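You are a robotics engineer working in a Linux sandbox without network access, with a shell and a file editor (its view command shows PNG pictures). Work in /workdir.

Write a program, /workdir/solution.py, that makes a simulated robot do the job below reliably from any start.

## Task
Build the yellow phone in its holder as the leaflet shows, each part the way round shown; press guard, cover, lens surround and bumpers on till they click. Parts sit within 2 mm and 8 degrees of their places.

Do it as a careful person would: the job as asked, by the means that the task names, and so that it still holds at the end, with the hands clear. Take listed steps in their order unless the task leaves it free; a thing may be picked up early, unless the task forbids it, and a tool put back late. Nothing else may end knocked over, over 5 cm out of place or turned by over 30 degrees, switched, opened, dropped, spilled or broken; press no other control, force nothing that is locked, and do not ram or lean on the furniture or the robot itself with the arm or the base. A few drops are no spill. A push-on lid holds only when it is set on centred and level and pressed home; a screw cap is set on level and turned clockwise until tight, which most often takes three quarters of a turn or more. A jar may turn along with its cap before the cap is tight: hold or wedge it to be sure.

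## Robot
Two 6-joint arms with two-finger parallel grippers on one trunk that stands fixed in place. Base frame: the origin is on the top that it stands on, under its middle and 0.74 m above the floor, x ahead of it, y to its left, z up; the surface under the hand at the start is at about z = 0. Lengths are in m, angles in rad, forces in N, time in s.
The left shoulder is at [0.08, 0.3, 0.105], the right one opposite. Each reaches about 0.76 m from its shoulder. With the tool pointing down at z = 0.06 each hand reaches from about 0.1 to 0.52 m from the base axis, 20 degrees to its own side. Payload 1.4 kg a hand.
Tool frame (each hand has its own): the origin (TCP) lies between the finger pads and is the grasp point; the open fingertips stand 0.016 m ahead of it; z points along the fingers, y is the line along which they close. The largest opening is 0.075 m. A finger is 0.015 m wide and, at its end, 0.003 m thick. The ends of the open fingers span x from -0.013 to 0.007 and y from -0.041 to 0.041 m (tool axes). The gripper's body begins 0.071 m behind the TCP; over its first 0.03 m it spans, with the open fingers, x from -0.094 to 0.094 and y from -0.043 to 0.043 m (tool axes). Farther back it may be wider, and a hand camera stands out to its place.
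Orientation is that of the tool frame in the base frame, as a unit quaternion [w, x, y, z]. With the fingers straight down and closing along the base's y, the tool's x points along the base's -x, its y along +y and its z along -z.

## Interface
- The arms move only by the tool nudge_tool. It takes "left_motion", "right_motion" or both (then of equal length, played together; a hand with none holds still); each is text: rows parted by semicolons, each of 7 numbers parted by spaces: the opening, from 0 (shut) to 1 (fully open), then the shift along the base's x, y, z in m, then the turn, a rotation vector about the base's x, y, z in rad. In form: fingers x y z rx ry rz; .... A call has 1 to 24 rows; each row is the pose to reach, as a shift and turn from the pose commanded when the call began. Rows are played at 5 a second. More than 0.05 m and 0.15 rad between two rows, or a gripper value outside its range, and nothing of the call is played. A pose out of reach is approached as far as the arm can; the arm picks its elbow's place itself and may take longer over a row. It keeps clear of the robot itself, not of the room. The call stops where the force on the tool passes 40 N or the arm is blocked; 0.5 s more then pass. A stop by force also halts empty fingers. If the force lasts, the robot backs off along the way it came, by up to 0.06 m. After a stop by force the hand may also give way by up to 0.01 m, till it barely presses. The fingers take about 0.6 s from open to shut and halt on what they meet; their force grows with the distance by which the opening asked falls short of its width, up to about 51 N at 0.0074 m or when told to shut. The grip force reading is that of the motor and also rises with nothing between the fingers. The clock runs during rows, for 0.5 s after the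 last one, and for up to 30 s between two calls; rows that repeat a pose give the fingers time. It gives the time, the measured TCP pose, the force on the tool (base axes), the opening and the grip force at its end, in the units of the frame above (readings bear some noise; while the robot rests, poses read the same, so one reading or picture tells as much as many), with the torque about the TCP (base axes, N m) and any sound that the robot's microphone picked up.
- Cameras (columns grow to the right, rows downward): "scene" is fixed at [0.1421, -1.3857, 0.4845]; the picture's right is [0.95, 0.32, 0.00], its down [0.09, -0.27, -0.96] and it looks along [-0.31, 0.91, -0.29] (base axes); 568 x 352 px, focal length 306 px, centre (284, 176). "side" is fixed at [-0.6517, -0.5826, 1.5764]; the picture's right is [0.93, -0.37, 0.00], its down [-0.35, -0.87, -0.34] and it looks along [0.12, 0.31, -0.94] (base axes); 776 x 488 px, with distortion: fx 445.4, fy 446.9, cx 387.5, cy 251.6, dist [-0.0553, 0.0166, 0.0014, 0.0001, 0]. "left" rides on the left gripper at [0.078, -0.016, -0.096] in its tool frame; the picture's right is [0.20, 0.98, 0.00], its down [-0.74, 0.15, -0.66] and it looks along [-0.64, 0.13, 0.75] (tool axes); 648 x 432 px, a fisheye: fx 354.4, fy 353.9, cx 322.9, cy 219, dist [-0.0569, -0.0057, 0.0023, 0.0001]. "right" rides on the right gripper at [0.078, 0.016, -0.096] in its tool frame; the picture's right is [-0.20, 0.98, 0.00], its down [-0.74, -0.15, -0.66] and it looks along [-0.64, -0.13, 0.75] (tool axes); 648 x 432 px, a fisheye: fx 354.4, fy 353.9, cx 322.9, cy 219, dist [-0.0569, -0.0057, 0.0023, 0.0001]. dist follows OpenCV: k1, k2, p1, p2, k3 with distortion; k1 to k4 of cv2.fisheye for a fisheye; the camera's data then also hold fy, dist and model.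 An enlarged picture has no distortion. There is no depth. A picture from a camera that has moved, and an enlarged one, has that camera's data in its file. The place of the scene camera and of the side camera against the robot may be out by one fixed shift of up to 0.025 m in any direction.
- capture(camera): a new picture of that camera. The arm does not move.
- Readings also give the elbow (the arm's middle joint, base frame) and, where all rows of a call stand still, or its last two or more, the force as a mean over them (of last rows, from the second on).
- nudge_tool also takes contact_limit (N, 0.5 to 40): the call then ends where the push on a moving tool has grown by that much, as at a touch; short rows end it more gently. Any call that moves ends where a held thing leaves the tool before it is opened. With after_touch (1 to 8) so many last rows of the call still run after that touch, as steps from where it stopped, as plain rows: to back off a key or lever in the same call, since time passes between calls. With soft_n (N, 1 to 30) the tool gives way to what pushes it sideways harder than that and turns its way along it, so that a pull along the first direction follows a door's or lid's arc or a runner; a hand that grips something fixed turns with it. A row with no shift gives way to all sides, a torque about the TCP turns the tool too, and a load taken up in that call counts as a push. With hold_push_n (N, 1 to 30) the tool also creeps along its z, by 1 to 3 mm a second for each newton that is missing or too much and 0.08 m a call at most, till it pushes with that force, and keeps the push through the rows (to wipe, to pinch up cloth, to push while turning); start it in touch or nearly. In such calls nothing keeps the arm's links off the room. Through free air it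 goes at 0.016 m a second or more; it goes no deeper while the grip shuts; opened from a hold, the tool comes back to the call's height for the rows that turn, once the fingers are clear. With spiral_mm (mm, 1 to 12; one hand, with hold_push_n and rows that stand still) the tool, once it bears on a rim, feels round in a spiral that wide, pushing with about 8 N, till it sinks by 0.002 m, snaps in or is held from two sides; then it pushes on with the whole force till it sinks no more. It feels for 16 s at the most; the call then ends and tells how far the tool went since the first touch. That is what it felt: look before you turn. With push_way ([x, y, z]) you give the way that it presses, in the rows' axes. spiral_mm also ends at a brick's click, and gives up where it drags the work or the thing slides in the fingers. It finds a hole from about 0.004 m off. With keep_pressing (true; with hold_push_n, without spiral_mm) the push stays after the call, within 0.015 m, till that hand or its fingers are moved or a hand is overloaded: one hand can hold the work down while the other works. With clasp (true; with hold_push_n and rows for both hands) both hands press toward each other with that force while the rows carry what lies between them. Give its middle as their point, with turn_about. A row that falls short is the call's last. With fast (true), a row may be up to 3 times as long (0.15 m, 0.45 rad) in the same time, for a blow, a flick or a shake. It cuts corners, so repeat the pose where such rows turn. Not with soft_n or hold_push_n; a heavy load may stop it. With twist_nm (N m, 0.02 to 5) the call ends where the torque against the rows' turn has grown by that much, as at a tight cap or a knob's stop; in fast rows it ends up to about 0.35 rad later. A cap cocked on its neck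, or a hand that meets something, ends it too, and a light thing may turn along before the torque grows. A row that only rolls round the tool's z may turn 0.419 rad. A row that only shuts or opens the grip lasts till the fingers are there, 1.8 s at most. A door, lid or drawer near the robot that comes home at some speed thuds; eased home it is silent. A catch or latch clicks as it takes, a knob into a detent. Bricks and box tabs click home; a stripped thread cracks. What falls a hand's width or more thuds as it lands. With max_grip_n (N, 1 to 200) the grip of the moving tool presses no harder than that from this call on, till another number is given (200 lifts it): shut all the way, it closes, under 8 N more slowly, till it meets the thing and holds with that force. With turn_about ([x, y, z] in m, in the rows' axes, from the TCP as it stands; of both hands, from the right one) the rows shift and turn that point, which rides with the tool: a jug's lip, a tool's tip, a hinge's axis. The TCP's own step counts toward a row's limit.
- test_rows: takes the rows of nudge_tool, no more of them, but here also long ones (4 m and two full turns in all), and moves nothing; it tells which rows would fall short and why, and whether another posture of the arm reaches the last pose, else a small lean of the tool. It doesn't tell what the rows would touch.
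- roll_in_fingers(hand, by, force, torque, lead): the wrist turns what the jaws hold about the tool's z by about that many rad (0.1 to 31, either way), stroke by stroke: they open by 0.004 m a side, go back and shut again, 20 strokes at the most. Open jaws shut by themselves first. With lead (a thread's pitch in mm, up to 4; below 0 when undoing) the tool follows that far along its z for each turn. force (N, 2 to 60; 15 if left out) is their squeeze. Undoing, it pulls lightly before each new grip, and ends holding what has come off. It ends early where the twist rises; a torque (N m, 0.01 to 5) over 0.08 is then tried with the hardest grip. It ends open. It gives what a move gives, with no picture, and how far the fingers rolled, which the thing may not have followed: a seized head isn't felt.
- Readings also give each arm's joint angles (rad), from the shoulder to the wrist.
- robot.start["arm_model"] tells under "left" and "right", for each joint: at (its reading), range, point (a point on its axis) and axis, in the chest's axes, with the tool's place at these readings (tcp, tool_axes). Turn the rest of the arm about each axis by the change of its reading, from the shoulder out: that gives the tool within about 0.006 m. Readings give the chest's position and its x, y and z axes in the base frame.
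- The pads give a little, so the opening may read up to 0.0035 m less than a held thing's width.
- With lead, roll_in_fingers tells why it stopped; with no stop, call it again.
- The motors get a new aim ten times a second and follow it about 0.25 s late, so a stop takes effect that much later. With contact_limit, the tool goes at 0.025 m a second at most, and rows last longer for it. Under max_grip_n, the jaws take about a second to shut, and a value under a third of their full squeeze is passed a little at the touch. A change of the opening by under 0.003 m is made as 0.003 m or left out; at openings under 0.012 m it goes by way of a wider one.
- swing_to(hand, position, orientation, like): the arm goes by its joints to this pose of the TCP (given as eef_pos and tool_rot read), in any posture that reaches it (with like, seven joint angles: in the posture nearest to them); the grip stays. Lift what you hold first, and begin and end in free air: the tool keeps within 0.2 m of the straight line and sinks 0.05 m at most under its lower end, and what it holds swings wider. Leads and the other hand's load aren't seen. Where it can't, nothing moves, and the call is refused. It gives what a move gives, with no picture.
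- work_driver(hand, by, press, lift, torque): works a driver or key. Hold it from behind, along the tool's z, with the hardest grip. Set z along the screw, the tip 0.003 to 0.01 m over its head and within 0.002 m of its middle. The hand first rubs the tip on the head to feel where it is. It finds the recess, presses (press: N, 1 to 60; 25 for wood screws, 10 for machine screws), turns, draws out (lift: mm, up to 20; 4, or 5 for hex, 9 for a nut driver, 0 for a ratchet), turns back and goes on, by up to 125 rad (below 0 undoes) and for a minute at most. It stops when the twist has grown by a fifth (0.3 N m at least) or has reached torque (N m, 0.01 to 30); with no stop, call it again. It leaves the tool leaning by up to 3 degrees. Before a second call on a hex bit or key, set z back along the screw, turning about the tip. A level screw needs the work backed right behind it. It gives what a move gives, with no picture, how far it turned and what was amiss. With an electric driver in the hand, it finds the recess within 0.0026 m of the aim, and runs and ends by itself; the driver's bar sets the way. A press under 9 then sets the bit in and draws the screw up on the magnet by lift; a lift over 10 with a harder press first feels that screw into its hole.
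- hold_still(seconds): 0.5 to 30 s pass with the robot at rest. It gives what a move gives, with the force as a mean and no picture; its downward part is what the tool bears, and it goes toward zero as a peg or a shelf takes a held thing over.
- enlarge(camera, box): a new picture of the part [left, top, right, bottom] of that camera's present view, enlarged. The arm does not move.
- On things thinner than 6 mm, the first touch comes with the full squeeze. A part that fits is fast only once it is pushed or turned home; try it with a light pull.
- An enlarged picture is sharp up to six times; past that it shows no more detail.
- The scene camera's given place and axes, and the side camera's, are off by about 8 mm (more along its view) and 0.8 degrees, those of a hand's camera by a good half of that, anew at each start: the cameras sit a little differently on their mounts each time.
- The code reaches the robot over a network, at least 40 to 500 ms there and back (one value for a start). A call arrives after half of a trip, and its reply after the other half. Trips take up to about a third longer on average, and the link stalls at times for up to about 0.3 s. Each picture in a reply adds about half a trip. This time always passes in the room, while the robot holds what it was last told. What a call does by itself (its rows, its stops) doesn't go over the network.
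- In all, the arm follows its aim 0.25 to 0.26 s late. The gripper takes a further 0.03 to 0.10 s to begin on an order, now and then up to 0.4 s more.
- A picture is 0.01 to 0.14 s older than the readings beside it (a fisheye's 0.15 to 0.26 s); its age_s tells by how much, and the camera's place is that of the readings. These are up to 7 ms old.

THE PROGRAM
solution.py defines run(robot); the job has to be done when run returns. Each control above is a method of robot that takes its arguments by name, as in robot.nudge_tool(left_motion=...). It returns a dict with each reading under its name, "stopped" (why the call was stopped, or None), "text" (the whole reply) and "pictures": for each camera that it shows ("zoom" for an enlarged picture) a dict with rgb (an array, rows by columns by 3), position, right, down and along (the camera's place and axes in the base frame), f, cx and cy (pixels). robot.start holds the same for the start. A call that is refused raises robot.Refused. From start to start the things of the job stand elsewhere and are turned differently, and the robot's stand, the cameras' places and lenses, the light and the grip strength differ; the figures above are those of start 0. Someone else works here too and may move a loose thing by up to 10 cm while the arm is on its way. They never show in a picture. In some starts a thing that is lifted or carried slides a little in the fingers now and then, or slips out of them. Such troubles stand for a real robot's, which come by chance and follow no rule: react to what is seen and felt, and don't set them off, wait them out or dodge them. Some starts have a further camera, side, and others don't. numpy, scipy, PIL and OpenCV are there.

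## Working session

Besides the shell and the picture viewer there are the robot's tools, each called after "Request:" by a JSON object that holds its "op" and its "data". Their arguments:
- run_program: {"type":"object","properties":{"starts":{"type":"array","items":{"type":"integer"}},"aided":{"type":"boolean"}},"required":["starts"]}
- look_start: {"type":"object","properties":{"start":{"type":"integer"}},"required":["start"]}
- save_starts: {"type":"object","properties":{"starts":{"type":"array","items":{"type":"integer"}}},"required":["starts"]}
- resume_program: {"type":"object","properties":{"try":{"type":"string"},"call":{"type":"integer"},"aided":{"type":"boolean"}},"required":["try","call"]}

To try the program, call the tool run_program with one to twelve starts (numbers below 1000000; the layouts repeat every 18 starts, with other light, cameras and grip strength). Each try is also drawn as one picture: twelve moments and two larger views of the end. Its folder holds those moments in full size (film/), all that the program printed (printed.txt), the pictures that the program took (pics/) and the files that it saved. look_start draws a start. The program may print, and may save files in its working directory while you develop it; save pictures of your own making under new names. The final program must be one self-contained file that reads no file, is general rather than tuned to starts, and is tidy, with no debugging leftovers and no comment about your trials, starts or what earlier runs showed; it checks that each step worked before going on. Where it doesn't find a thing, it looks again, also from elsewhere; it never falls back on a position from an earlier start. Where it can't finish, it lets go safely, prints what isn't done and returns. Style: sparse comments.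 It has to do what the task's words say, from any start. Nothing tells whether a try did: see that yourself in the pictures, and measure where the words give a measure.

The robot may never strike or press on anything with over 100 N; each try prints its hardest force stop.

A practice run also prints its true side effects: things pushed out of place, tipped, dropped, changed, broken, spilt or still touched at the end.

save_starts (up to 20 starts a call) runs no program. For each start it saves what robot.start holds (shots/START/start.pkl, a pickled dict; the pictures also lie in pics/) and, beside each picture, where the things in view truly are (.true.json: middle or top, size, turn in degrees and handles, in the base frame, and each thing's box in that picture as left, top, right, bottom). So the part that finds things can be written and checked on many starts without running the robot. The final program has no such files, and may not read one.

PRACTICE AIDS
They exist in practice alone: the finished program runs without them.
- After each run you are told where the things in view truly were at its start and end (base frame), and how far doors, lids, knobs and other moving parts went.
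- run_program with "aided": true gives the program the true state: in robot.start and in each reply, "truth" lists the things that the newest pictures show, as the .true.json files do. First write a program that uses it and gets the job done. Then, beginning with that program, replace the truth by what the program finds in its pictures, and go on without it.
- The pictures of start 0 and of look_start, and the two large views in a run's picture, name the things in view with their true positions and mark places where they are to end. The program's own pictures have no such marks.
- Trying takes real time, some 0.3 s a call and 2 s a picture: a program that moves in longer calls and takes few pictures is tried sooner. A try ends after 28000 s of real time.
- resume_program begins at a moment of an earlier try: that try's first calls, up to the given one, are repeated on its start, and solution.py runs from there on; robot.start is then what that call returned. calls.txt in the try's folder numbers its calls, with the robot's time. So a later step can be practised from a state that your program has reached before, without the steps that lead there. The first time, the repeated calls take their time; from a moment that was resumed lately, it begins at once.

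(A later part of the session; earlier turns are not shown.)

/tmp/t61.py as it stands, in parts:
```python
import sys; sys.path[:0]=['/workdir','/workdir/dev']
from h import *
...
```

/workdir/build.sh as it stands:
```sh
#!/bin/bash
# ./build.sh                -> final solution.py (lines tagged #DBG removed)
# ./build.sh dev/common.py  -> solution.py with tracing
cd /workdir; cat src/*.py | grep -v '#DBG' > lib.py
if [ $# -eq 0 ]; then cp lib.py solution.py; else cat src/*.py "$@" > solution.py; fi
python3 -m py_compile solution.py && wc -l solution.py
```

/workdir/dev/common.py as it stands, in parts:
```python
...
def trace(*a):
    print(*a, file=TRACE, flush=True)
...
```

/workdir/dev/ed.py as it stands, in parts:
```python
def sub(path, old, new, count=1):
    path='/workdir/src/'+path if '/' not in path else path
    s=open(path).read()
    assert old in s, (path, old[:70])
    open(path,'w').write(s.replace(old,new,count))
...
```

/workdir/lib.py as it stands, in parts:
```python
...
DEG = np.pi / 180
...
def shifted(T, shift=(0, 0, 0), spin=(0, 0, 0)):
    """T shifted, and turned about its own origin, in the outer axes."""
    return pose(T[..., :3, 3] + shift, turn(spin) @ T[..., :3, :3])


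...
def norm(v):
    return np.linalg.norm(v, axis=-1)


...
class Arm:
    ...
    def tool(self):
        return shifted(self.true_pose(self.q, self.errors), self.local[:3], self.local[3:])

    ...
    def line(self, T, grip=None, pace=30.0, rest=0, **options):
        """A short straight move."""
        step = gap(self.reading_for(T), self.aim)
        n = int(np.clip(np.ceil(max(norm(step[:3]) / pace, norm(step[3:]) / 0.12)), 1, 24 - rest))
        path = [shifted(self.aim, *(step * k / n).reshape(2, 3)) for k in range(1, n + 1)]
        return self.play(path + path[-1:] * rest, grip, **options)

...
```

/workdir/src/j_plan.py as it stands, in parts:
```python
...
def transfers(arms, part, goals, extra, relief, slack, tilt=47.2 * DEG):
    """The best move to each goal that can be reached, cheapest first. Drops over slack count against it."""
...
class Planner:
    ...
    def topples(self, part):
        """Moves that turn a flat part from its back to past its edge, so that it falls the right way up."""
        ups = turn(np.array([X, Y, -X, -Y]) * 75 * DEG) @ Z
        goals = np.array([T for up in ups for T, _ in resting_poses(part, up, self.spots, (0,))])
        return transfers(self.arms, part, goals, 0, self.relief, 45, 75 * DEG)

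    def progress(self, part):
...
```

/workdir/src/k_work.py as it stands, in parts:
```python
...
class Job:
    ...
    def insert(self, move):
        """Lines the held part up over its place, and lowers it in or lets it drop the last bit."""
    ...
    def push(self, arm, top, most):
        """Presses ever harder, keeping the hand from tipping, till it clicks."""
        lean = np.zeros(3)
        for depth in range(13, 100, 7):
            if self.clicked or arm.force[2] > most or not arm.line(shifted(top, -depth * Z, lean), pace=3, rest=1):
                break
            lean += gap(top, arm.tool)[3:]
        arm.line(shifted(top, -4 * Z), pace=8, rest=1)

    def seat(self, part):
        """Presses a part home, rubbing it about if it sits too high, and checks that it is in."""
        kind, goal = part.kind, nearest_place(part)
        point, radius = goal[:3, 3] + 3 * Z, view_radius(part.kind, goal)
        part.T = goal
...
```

```bash
cd /workdir; cat > /tmp/t70.py <<'EOF'
import glob,re,numpy as np
pat=re.compile(r'^\.(\d+) ([lr]) (\d+) (\{.*?\})? *\[(.*?)\] off \[(.*?)\] \[(.*?)\] F \[(.*?)\] op (\S+) (BROKEN)?')
peaks=[]
for f in sorted(glob.glob('runs/0[2-4]*/trace.txt')):
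    rows=[]
    for i,l in enumerate(open(f)):
        m=pat.match(l)
        if m: rows.append((i,m.group(2),np.array(m.group(6).split(),float),np.array(m.group(8).split(),float),m.group(10),l))
    for k,(i,s,off,F,br,l) in enumerate(rows[:-1]):
        if not br and np.linalg.norm(off)>38 and F[2]>10:
            nx=rows[k+1]
            print(f[5:-10],i,s,'off %.1f'%np.linalg.norm(off),off,'F',F[2],'-> next off',nx[2],'F',nx[3][2],nx[4], 'click' if 'heard' in l else '')
EOF
python3 /tmp/t70.py | head -80
```

```text
021_start12 1084 l off 38.3 [ -1.    1.3 -38.3] F 17.2 -> next off [-1.3  0.6 -3.8] F 1.6 None click
021_start12 1347 l off 39.9 [ -1.4  -0.1 -39.9] F 16.9 -> next off [ -1.4  -0.1 -46.6] F 16.8 None 
021_start12 1348 l off 46.6 [ -1.4  -0.1 -46.6] F 16.8 -> next off [ -1.7   0.2 -53.2] F 21.4 None 
021_start12 1349 l off 53.2 [ -1.7   0.2 -53.2] F 21.4 -> next off [ -1.    0.1 -58.7] F 22.0 None 
021_start12 1350 l off 58.7 [ -1.    0.1 -58.7] F 22.0 -> next off [-1.1 -0.6 -4.1] F 0.5 None click
021_start12 1439 r off 44.5 [ -3.7  -2.8 -44.3] F 13.5 -> next off [ -3.5  -3.  -50.9] F 14.3 None 
021_start12 1440 r off 51.1 [ -3.5  -3.  -50.9] F 14.3 -> next off [ -3.9  -2.9 -57.3] F 16.6 None 
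021_start12 1441 r off 57.5 [ -3.9  -2.9 -57.3] F 16.6 -> next off [ -3.7  -2.9 -63.9] F 19.0 None 
021_start12 1442 r off 64.1 [ -3.7  -2.9 -63.9] F 19.0 -> next off [ -3.6  -3.4 -70.8] F 20.8 None 
021_start12 1443 r off 71.0 [ -3.6  -3.4 -70.8] F 20.8 -> next off [ -3.6  -3.5 -77.5] F 23.5 None 
021_start12 1444 r off 77.7 [ -3.6  -3.5 -77.5] F 23.5 -> next off [ -3.5  -3.5 -84.2] F 26.3 None 
021_start12 1445 r off 84.3 [ -3.5  -3.5 -84.2] F 26.3 -> next off [ -3.6  -3.5 -90.1] F 27.3 None 
021_start12 1446 r off 90.2 [ -3.6  -3.5 -90.1] F 27.3 -> next off [-2.  -3.1 -2.8] F 0.9 None 
021_start12 1562 l off 38.9 [ -0.1   0.4 -38.9] F 15.5 -> next off [ 0.2  0.4 -4.4] F 1.7 None click
021_start12 2029 l off 38.7 [ -1.5   0.3 -38.7] F 11.4 -> next off [-0.7 -0.5 -3.8] F 0.1 None click
022_start5 984 l off 39.6 [ -0.5   1.5 -39.6] F 14.9 -> next off [ -0.4   0.9 -45.7] F 19.5 None 
022_start5 985 l off 45.7 [ -0.4   0.9 -45.7] F 19.5 -> next off [-0.6  0.9 -3.7] F 1.8 None click
022_start5 1162 r off 40.0 [ -1.1  -1.7 -39.9] F 14.6 -> next off [ -1.2  -1.7 -46.5] F 18.1 None 
022_start5 1163 r off 46.5 [ -1.2  -1.7 -46.5] F 18.1 -> next off [ -1.1  -1.8 -53.1] F 20.6 None 
022_start5 1164 r off 53.1 [ -1.1  -1.8 -53.1] F 20.6 -> next off [ -0.9  -2.2 -58.8] F 22.2 None 
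022_start5 1165 r off 58.8 [ -0.9  -2.2 -58.8] F 22.2 -> next off [-1.6 -1.2 -3.8] F -0.1 None click
022_start5 1336 l off 39.3 [ -0.8   2.4 -39.2] F 17.1 -> next off [-0.8  1.6 -4.1] F 2.0 None click
022_start5 1446 l off 39.9 [ -1.1   1.6 -39.9] F 15.5 -> next off [-1.2  0.7 -5.3] F 1.1 None click
022_start5 1523 r off 39.3 [ -1.2  -1.2 -39.3] F 13.0 -> next off [-1.4 -0.6 -4.4] F 2.3 None click
022_start5 1594 r off 39.0 [ -1.7  -0.  -39. ] F 16.6 -> next off [-1.4  0.3 -3.9] F 1.4 None click
023_start10 1132 l off 39.6 [ -0.6   2.8 -39.5] F 18.6 -> next off [-1.   2.4 -4.3] F 2.6 None click
023_start10 1331 r off 38.8 [ -0.4  -0.3 -38.8] F 20.6 -> next off [-0.3 -0.3 -4.4] F 2.6 None click
023_start10 1612 r off 39.0 [  0.2  -1.4 -39. ] F 15.7 -> next off [-0.5 -0.7 -4.5] F 0.7 None click
023_start11 1155 l off 39.8 [ -0.7   2.9 -39.7] F 14.8 -> next off [ -0.5   2.4 -45.4] F 15.2 None 
023_start11 1156 l off 45.5 [ -0.5   2.4 -45.4] F 15.2 -> next off [-0.7  2.  -3.7] F 1.4 None click
023_start11 1412 r off 39.7 [ -1.5  -0.7 -39.7] F 14.9 -> next off [ -1.6  -0.8 -46.3] F 17.5 None 
023_start11 1413 r off 46.3 [ -1.6  -0.8 -46.3] F 17.5 -> next off [ -1.7  -1.1 -52.8] F 19.6 None 
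023_start11 1414 r off 52.8 [ -1.7  -1.1 -52.8] F 19.6 -> next off [ -1.2  -0.7 -58.5] F 21.5 None 
023_start11 1415 r off 58.5 [ -1.2  -0.7 -58.5] F 21.5 -> next off [-0.7 -1.  -4.8] F -0.2 None click
023_start11 1528 l off 38.9 [ -0.4   3.2 -38.8] F 16.3 -> next off [-1.5  1.7 -4.1] F 2.4 None click
023_start11 1669 l off 39.1 [ -1.1   0.  -39.1] F 15.3 -> next off [-0.8  0.1 -3.9] F 1.2 None click
023_start11 1750 r off 39.3 [ -1.4  -0.9 -39.3] F 13.6 -> next off [-1.2 -0.2 -5.3] F 0.3 None click
023_start14 893 l off 39.3 [  0.3   1.1 -39.3] F 16.1 -> next off [-0.1  0.6 -4.3] F 2.5 None click
023_start14 1056 r off 39.4 [ -1.9  -0.8 -39.3] F 15.9 -> next off [ -2.   -0.9 -45.9] F 18.2 None 
023_start14 1057 r off 46.0 [ -2.   -0.9 -45.9] F 18.2 -> next off [ -1.4  -0.9 -51.6] F 20.5 None 
023_start14 1058 r off 51.6 [ -1.4  -0.9 -51.6] F 20.5 -> next off [-1.3 -0.6 -3.6] F 0.9 None click
023_start15 1366 l off 40.0 [ -1.7   0.6 -40. ] F 16.7 -> next off [ -1.9   0.4 -46.4] F 21.3 None 
023_start15 1367 l off 46.4 [ -1.9   0.4 -46.4] F 21.3 -> next off [ -1.3   0.8 -52.2] F 21.8 None 
023_start15 1368 l off 52.2 [ -1.3   0.8 -52.2] F 21.8 -> next off [-1.1  0.2 -4. ] F 1.3 None click
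023_start15 1449 r off 43.8 [ -2.   -3.2 -43.6] F 13.5 -> next off [ -3.5  -5.5 -50.8] F 13.2 None 
023_start15 1450 r off 51.2 [ -3.5  -5.5 -50.8] F 13.2 -> next off [ -3.4  -5.9 -57.1] F 14.2 None 
023_start15 1451 r off 57.5 [ -3.4  -5.9 -57.1] F 14.2 -> next off [ -3.6  -5.8 -63.5] F 17.1 None 
023_start15 1452 r off 63.9 [ -3.6  -5.8 -63.5] F 17.1 -> next off [ -3.4  -6.  -70. ] F 17.3 None 
023_start15 1453 r off 70.3 [ -3.4  -6.  -70. ] F 17.3 -> next off [ -3.4  -6.3 -76.3] F 21.0 None 
023_start15 1454 r off 76.6 [ -3.4  -6.3 -76.3] F 21.0 -> next off [ -3.2  -6.5 -83. ] F 23.6 None 
023_start15 1455 r off 83.3 [ -3.2  -6.5 -83. ] F 23.6 -> next off [ -3.3  -6.7 -89.9] F 24.4 None 
023_start15 1456 r off 90.2 [ -3.3  -6.7 -89.9] F 24.4 -> next off [-2.  -3.1 -3.6] F 0.8 None 
023_start15 1477 r off 38.3 [ -2.5  -4.2 -38. ] F 10.3 -> next off [ -2.6  -4.5 -44.6] F 12.7 None 
023_start15 1478 r off 44.9 [ -2.6  -4.5 -44.6] F 12.7 -> next off [ -2.2  -4.5 -51.1] F 14.8 None 
023_start15 1479 r off 51.3 [ -2.2  -4.5 -51.1] F 14.8 -> next off [ -2.2  -4.5 -57.6] F 16.7 None 
023_start15 1480 r off 57.8 [ -2.2  -4.5 -57.6] F 16.7 -> next off [ -2.3  -4.5 -64.3] F 17.4 None 
023_start15 1481 r off 64.5 [ -2.3  -4.5 -64.3] F 17.4 -> next off [ -2.1  -5.2 -70.5] F 19.5 None 
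023_start15 1482 r off 70.7 [ -2.1  -5.2 -70.5] F 19.5 -> next off [ -2.   -5.4 -77.2] F 21.1 None 
023_start15 1483 r off 77.4 [ -2.   -5.4 -77.2] F 21.1 -> next off [ -1.9  -5.4 -83.6] F 23.3 None 
023_start15 1484 r off 83.8 [ -1.9  -5.4 -83.6] F 23.3 -> next off [ -1.9  -5.7 -90.2] F 25.6 None 
023_start15 1485 r off 90.4 [ -1.9  -5.7 -90.2] F 25.6 -> next off [-3.  -3.7 -3.7] F 0.2 None 
023_start15 1506 r off 44.4 [ -2.4  -5.2 -44. ] F 12.0 -> next off [ -2.2  -5.2 -50.8] F 14.8 None 
023_start15 1507 r off 51.1 [ -2.2  -5.2 -50.8] F 14.8 -> next off [ -2.2  -5.5 -57.2] F 14.0 None 
023_start15 1508 r off 57.5 [ -2.2  -5.5 -57.2] F 14.0 -> next off [ -2.1  -5.8 -63.9] F 16.6 None 
023_start15 1509 r off 64.2 [ -2.1  -5.8 -63.9] F 16.6 -> next off [ -2.1  -5.8 -70.4] F 19.7 None 
023_start15 1510 r off 70.7 [ -2.1  -5.8 -70.4] F 19.7 -> next off [ -2.1  -6.  -77. ] F 21.9 None 
023_start15 1511 r off 77.3 [ -2.1  -6.  -77. ] F 21.9 -> next off [ -1.9  -6.3 -83.5] F 23.7 None 
023_start15 1512 r off 83.8 [ -1.9  -6.3 -83.5] F 23.7 -> next off [ -1.8  -6.3 -90. ] F 23.7 None 
023_start15 1513 r off 90.2 [ -1.8  -6.3 -90. ] F 23.7 -> next off [-1.6 -3.4 -4.3] F -1.2 None 
023_start15 1913 r off 39.5 [ -0.9  -1.4 -39.5] F 12.3 -> next off [-0.9 -1.2 -4.9] F 1.4 None click
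023_start15 2025 r off 40.3 [  1.2  -1.4 -40.3] F 15.2 -> next off [  1.4  -1.1 -45.8] F 15.9 None 
023_start15 2026 r off 45.8 [  1.4  -1.1 -45.8] F 15.9 -> next off [ 1.  -0.8 -4.6] F 0.6 None click
023_start16 1154 l off 39.6 [  0.1   1.9 -39.6] F 13.0 -> next off [  0.2   1.4 -45.4] F 15.1 None 
023_start16 1155 l off 45.4 [  0.2   1.4 -45.4] F 15.1 -> next off [ 0.2  1.3 -4.4] F 2.3 None click
023_start16 1351 r off 39.2 [ -1.3  -0.3 -39.2] F 17.3 -> next off [ -1.3  -0.1 -45.6] F 21.5 None 
023_start16 1352 r off 45.6 [ -1.3  -0.1 -45.6] F 21.5 -> next off [ -0.9  -0.6 -51.1] F 23.5 None 
023_start16 1353 r off 51.1 [ -0.9  -0.6 -51.1] F 23.5 -> next off [-0.9 -0.3 -3.9] F 2.0 None click
023_start16 1541 r off 38.6 [  0.   -1.7 -38.6] F 13.9 -> next off [-0.  -1.  -4.1] F 1.1 None click
023_start16 1607 r off 38.2 [ -1.9  -0.8 -38.1] F 16.4 -> next off [-1.6 -1.1 -4.3] F 3.1 None click
023_start3 1046 l off 38.3 [ -1.3   1.7 -38.2] F 14.1 -> next off [-1.3  1.8 -3.8] F 1.3 None clickTraceback (most recent call last):
  File "/tmp/t70.py", line 12, in <module>
    print(f[5:-10],i,s,'off %.1f'%np.linalg.norm(off),off,'F',F[2],'-> next off',nx[2],'F',nx[3][2],nx[4], 'click' if 'heard' in l else '')
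    ~~~~~^^^^^^^^^^^^^^^^^^^^^^^^^^^^^^^^^^^^^^^^^^^^^^^^^^^^^^^^^^^^^^^^^^^^^^^^^^^^^^^^^^^^^^^^^^^^^^^^^^^^^^^^^^^^^^^^^^^^^^^^^^^^^^^^^^
BrokenPipeError: [Errno 32] Broken pipe
```

```bash
cd /workdir; cat > /tmp/t71.py <<'EOF'
import glob,re,numpy as np,collections
pat=re.compile(r'^\.(\d+) ([lr]) (\d+) (\{.*?\})? *\[(.*?)\] off \[(.*?)\] \[(.*?)\] F \[(.*?)\] op (\S+) (BROKEN)?')
n=0
for f in sorted(glob.glob('runs/0[2-4]*/trace.txt')):
    hits=[];near=0
    for i,l in enumerate(open(f)):
        m=pat.match(l)
        if m and not m.group(10):
            n+=1
            off=np.linalg.norm(np.array(m.group(6).split(),float));F=np.linalg.norm(np.array(m.group(8).split(),float))
            if off>max(25,8*F): hits.append((i,l[:170].strip()))
            elif off>max(18,5.5*F): near+=1
    if hits or near: print(f,len(hits),near,hits[:1])
print(n)
EOF
python3 /tmp/t71.py
```

```text
runs/038_start167/trace.txt 4 0 [(14538, '.23176 l 4  [-3.5  6.6 27. ] off [  3.6  -6.9 -91.6] [-1.2  5.3 -0.5] F [-0.5 -0.1  6.5] op 0.0')]
runs/042_start8/trace.txt 0 6 []
runs/043_start8/trace.txt 59 0 [(545, '.870 l 8  [-1.1 34.3 64.1] off [  0.9   0.3 -47.2] [ 2.   0.8 -0.1] F [ 0.3 -0.4 -0.7] op 0.0')]
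92265
```

```bash
cd /workdir; cat > /tmp/ed2.py <<'EOF'
import sys; sys.path.insert(0,'/workdir/dev')
from ed import *
sub('k_work.py', """        arm.line(shifted(top, -4 * Z), pace=8, rest=1)

""", """        arm.line(shifted(top, -4 * Z), pace=8, rest=1)
        # If the hand has flown up, an overload made the robot take its measured pose for the commanded one.
        if arm.tool[2, 3] > top[2, 3] + 15:
            arm.aim = arm.read

""")
sub('j_plan.py', """        return transfers(self.arms, part, goals, 0, self.relief, 45, 75 * DEG)
""", """        cramped = np.maximum(200 - norm(goals[:, :3, 3] - np.mean([arm.shoulder for arm in self.arms], 0)), 0)
        return transfers(self.arms, part, goals, cramped / 15, self.relief, 45, 75 * DEG)
""")
EOF
python3 /tmp/ed2.py; ./build.sh dev/common.py; cat /tmp/t61.py | head -40; timeout 300 python3 /tmp/t61.py 2>&1 | tail -22 | cut -c1-200
```

```text
2436 solution.py
import sys; sys.path[:0]=['/workdir','/workdir/dev']
from h import *
for run,i,flip in (('038_start162',491,1),('038_start169',270,1),('038_start169',285,1),('038_start167',2132,1)):
    L=load(run); s=int(run.split('start')[1]); e=L[i]; b=full_bench(e); arms=arms_of(s,b); p0=part_of(e)
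    for kind in (SURROUND,PORT,LOGIC,GUARD,BATTERY):
        if kind is not SURROUND and p0.middle[2]>20: continue
        p=Part(kind,kind.twins(p0.T)[0]); p=levelled(p,p0.bottom)
        b.parts=[q for q in b.parts if q.kind is not p.kind and q.kind is not SURROUND]; b.add(p)
        t=time.time(); pl=Planner(arms,b,p,p.kind.places[0]); m=pl.plan(p); b.parts.remove(p)
        print(run[-3:],describe(p)[:40],mdesc(m),m and 'goal tilt %.0f drop %.0f w %.0f'%(tilt_of(m.goal)/DEG,m.drop(pl.relief),m.width),'%.0f s'%(time.time()-t))
162 lens su [-98.3 -10.1  10.6] t180 y1 w0 s l r c14.4 t34/71 hold [3.8 0.  1.8] open 21.8 goal [-104.   10.   25.] goal tilt 75 drop 30 w 19 1 s
162 port bo [-98.3 -10.1  10.9] t180 y1 w0 s l r c12.1 t34/71 hold [-0.4  0.  -0.1] open 27.0 goal [-110.   11.   17.] goal tilt 75 drop 43 w 21 3 s
162 logic b [-98.3 -10.1  10.4] t180 y1 w0 s l r c13.0 t45/60 hold [-1.3 -0.   3.5] open 28.5 goal [-93.  75.  35.] goal tilt 75 drop 13 w 25 3 s
162 guard [-98.3 -10.1  10.6] t180 y1 w0 sh0 l r c13.2 t34/71 hold [3.8 0.  1.8] open 31.1 goal [ -63. -129.   36.] goal tilt 75 drop 20 w 28 1 s
162 battery [-98.3 -10.1  12.7] t180 y1 w0 s l r c4.7 t45/60 hold [-3.5  0.   1.2] open 64.6 goal [-89. 102.  38.] goal tilt 75 drop 9 w 55 1 s
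169 lens su [51.8 87.2 10.7] t180 y60 w0 sh0 l r c15.0 t34/71 hold [ 3.8 -0.   1.8] open 21.8 goal [-103. -133.   25.] goal tilt 75 drop 30 w 19 1 s
169 port bo [51.8 87.2 11. ] t180 y60 w0 sh0 l r c12.1 t45/60 hold [-1.7 -0.   3.1] open 22.0 goal [-92. -37.  19.] goal tilt 75 drop 29 w 16 3 s
169 logic b [51.8 87.2 10.4] t180 y60 w0 sh0 l r c13.6 t39/66 hold [-2.2 -0.   3.3] open 28.5 goal [-93. -90.  35.] goal tilt 75 drop 23 w 25 3 s
169 guard [51.8 87.2 10.7] t180 y60 w0 sh0.0 l r c13.9 t39/66 hold [-3.1 -0.   2.2] open 31.1 goal [ -92. -114.   36.] goal tilt 75 drop 22 w 28 1 s
169 battery [51.8 87.2 12.7] t180 y60 w0 sh0 l r c5.5 t39/66 hold [-4.2 -0.   0.8] open 70.0 goal [-94. -90.  35.] goal tilt 75 drop 22 w 60 1 s
169 lens su [ 0.1 56.6 26.3] t180 y0 w0 sh0. l r c14.6 t45/60 hold [-2.3 -0.   2.5] open 21.8 goal [-97. -41.  25.] goal tilt 75 drop 22 w 19 1 s
167 lens su [-91.5 -62.8   9.9] t180 y-83 w0 r r c2.0 t0/0 hold [-0.   0.  -1.9] open 28.8 goal [-96.  44.  12.] goal tilt 180 drop 0 w 19 10 s
167 port bo [-91.5 -62.8  10.2] t180 y-83 w0 l r c13.9 t34/71 hold [ 3.  -0.   2.9] open 22.0 goal [-90.  66.  19.] goal tilt 75 drop 37 w 16 3 s
167 logic b [-91.5 -62.8   9.7] t180 y-83 w0 r r c17.9 t45/60 hold [-1.3  0.   3.5] open 28.0 goal [-93. -75.  35.] goal tilt 75 drop 13 w 25 3 s
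167 guard [-91.5 -62.8  10. ] t180 y-83 w0 s r r c2.0 t0/0 hold [-0.   0.  -1.9] open 38.1 goal [-90.  82.  12.] goal tilt 180 drop 0 w 28 2 s
167 battery [-91.4 -62.8  12. ] t180 y-83 w0 l r c4.9 t34/71 hold [ 4.8 -0.   0.3] open 60.6 goal [-102.   50.   38.] goal tilt 75 drop 17 w 55 5 s
```

```bash
cd /workdir; rm -rf /tmp/src_0710; cp -r src /tmp/src_0710; ./build.sh dev/common.py; df -h /workdir | tail -1
```

```text
2436 solution.py
/dev/vda        252G   30G   52G  37% /
```

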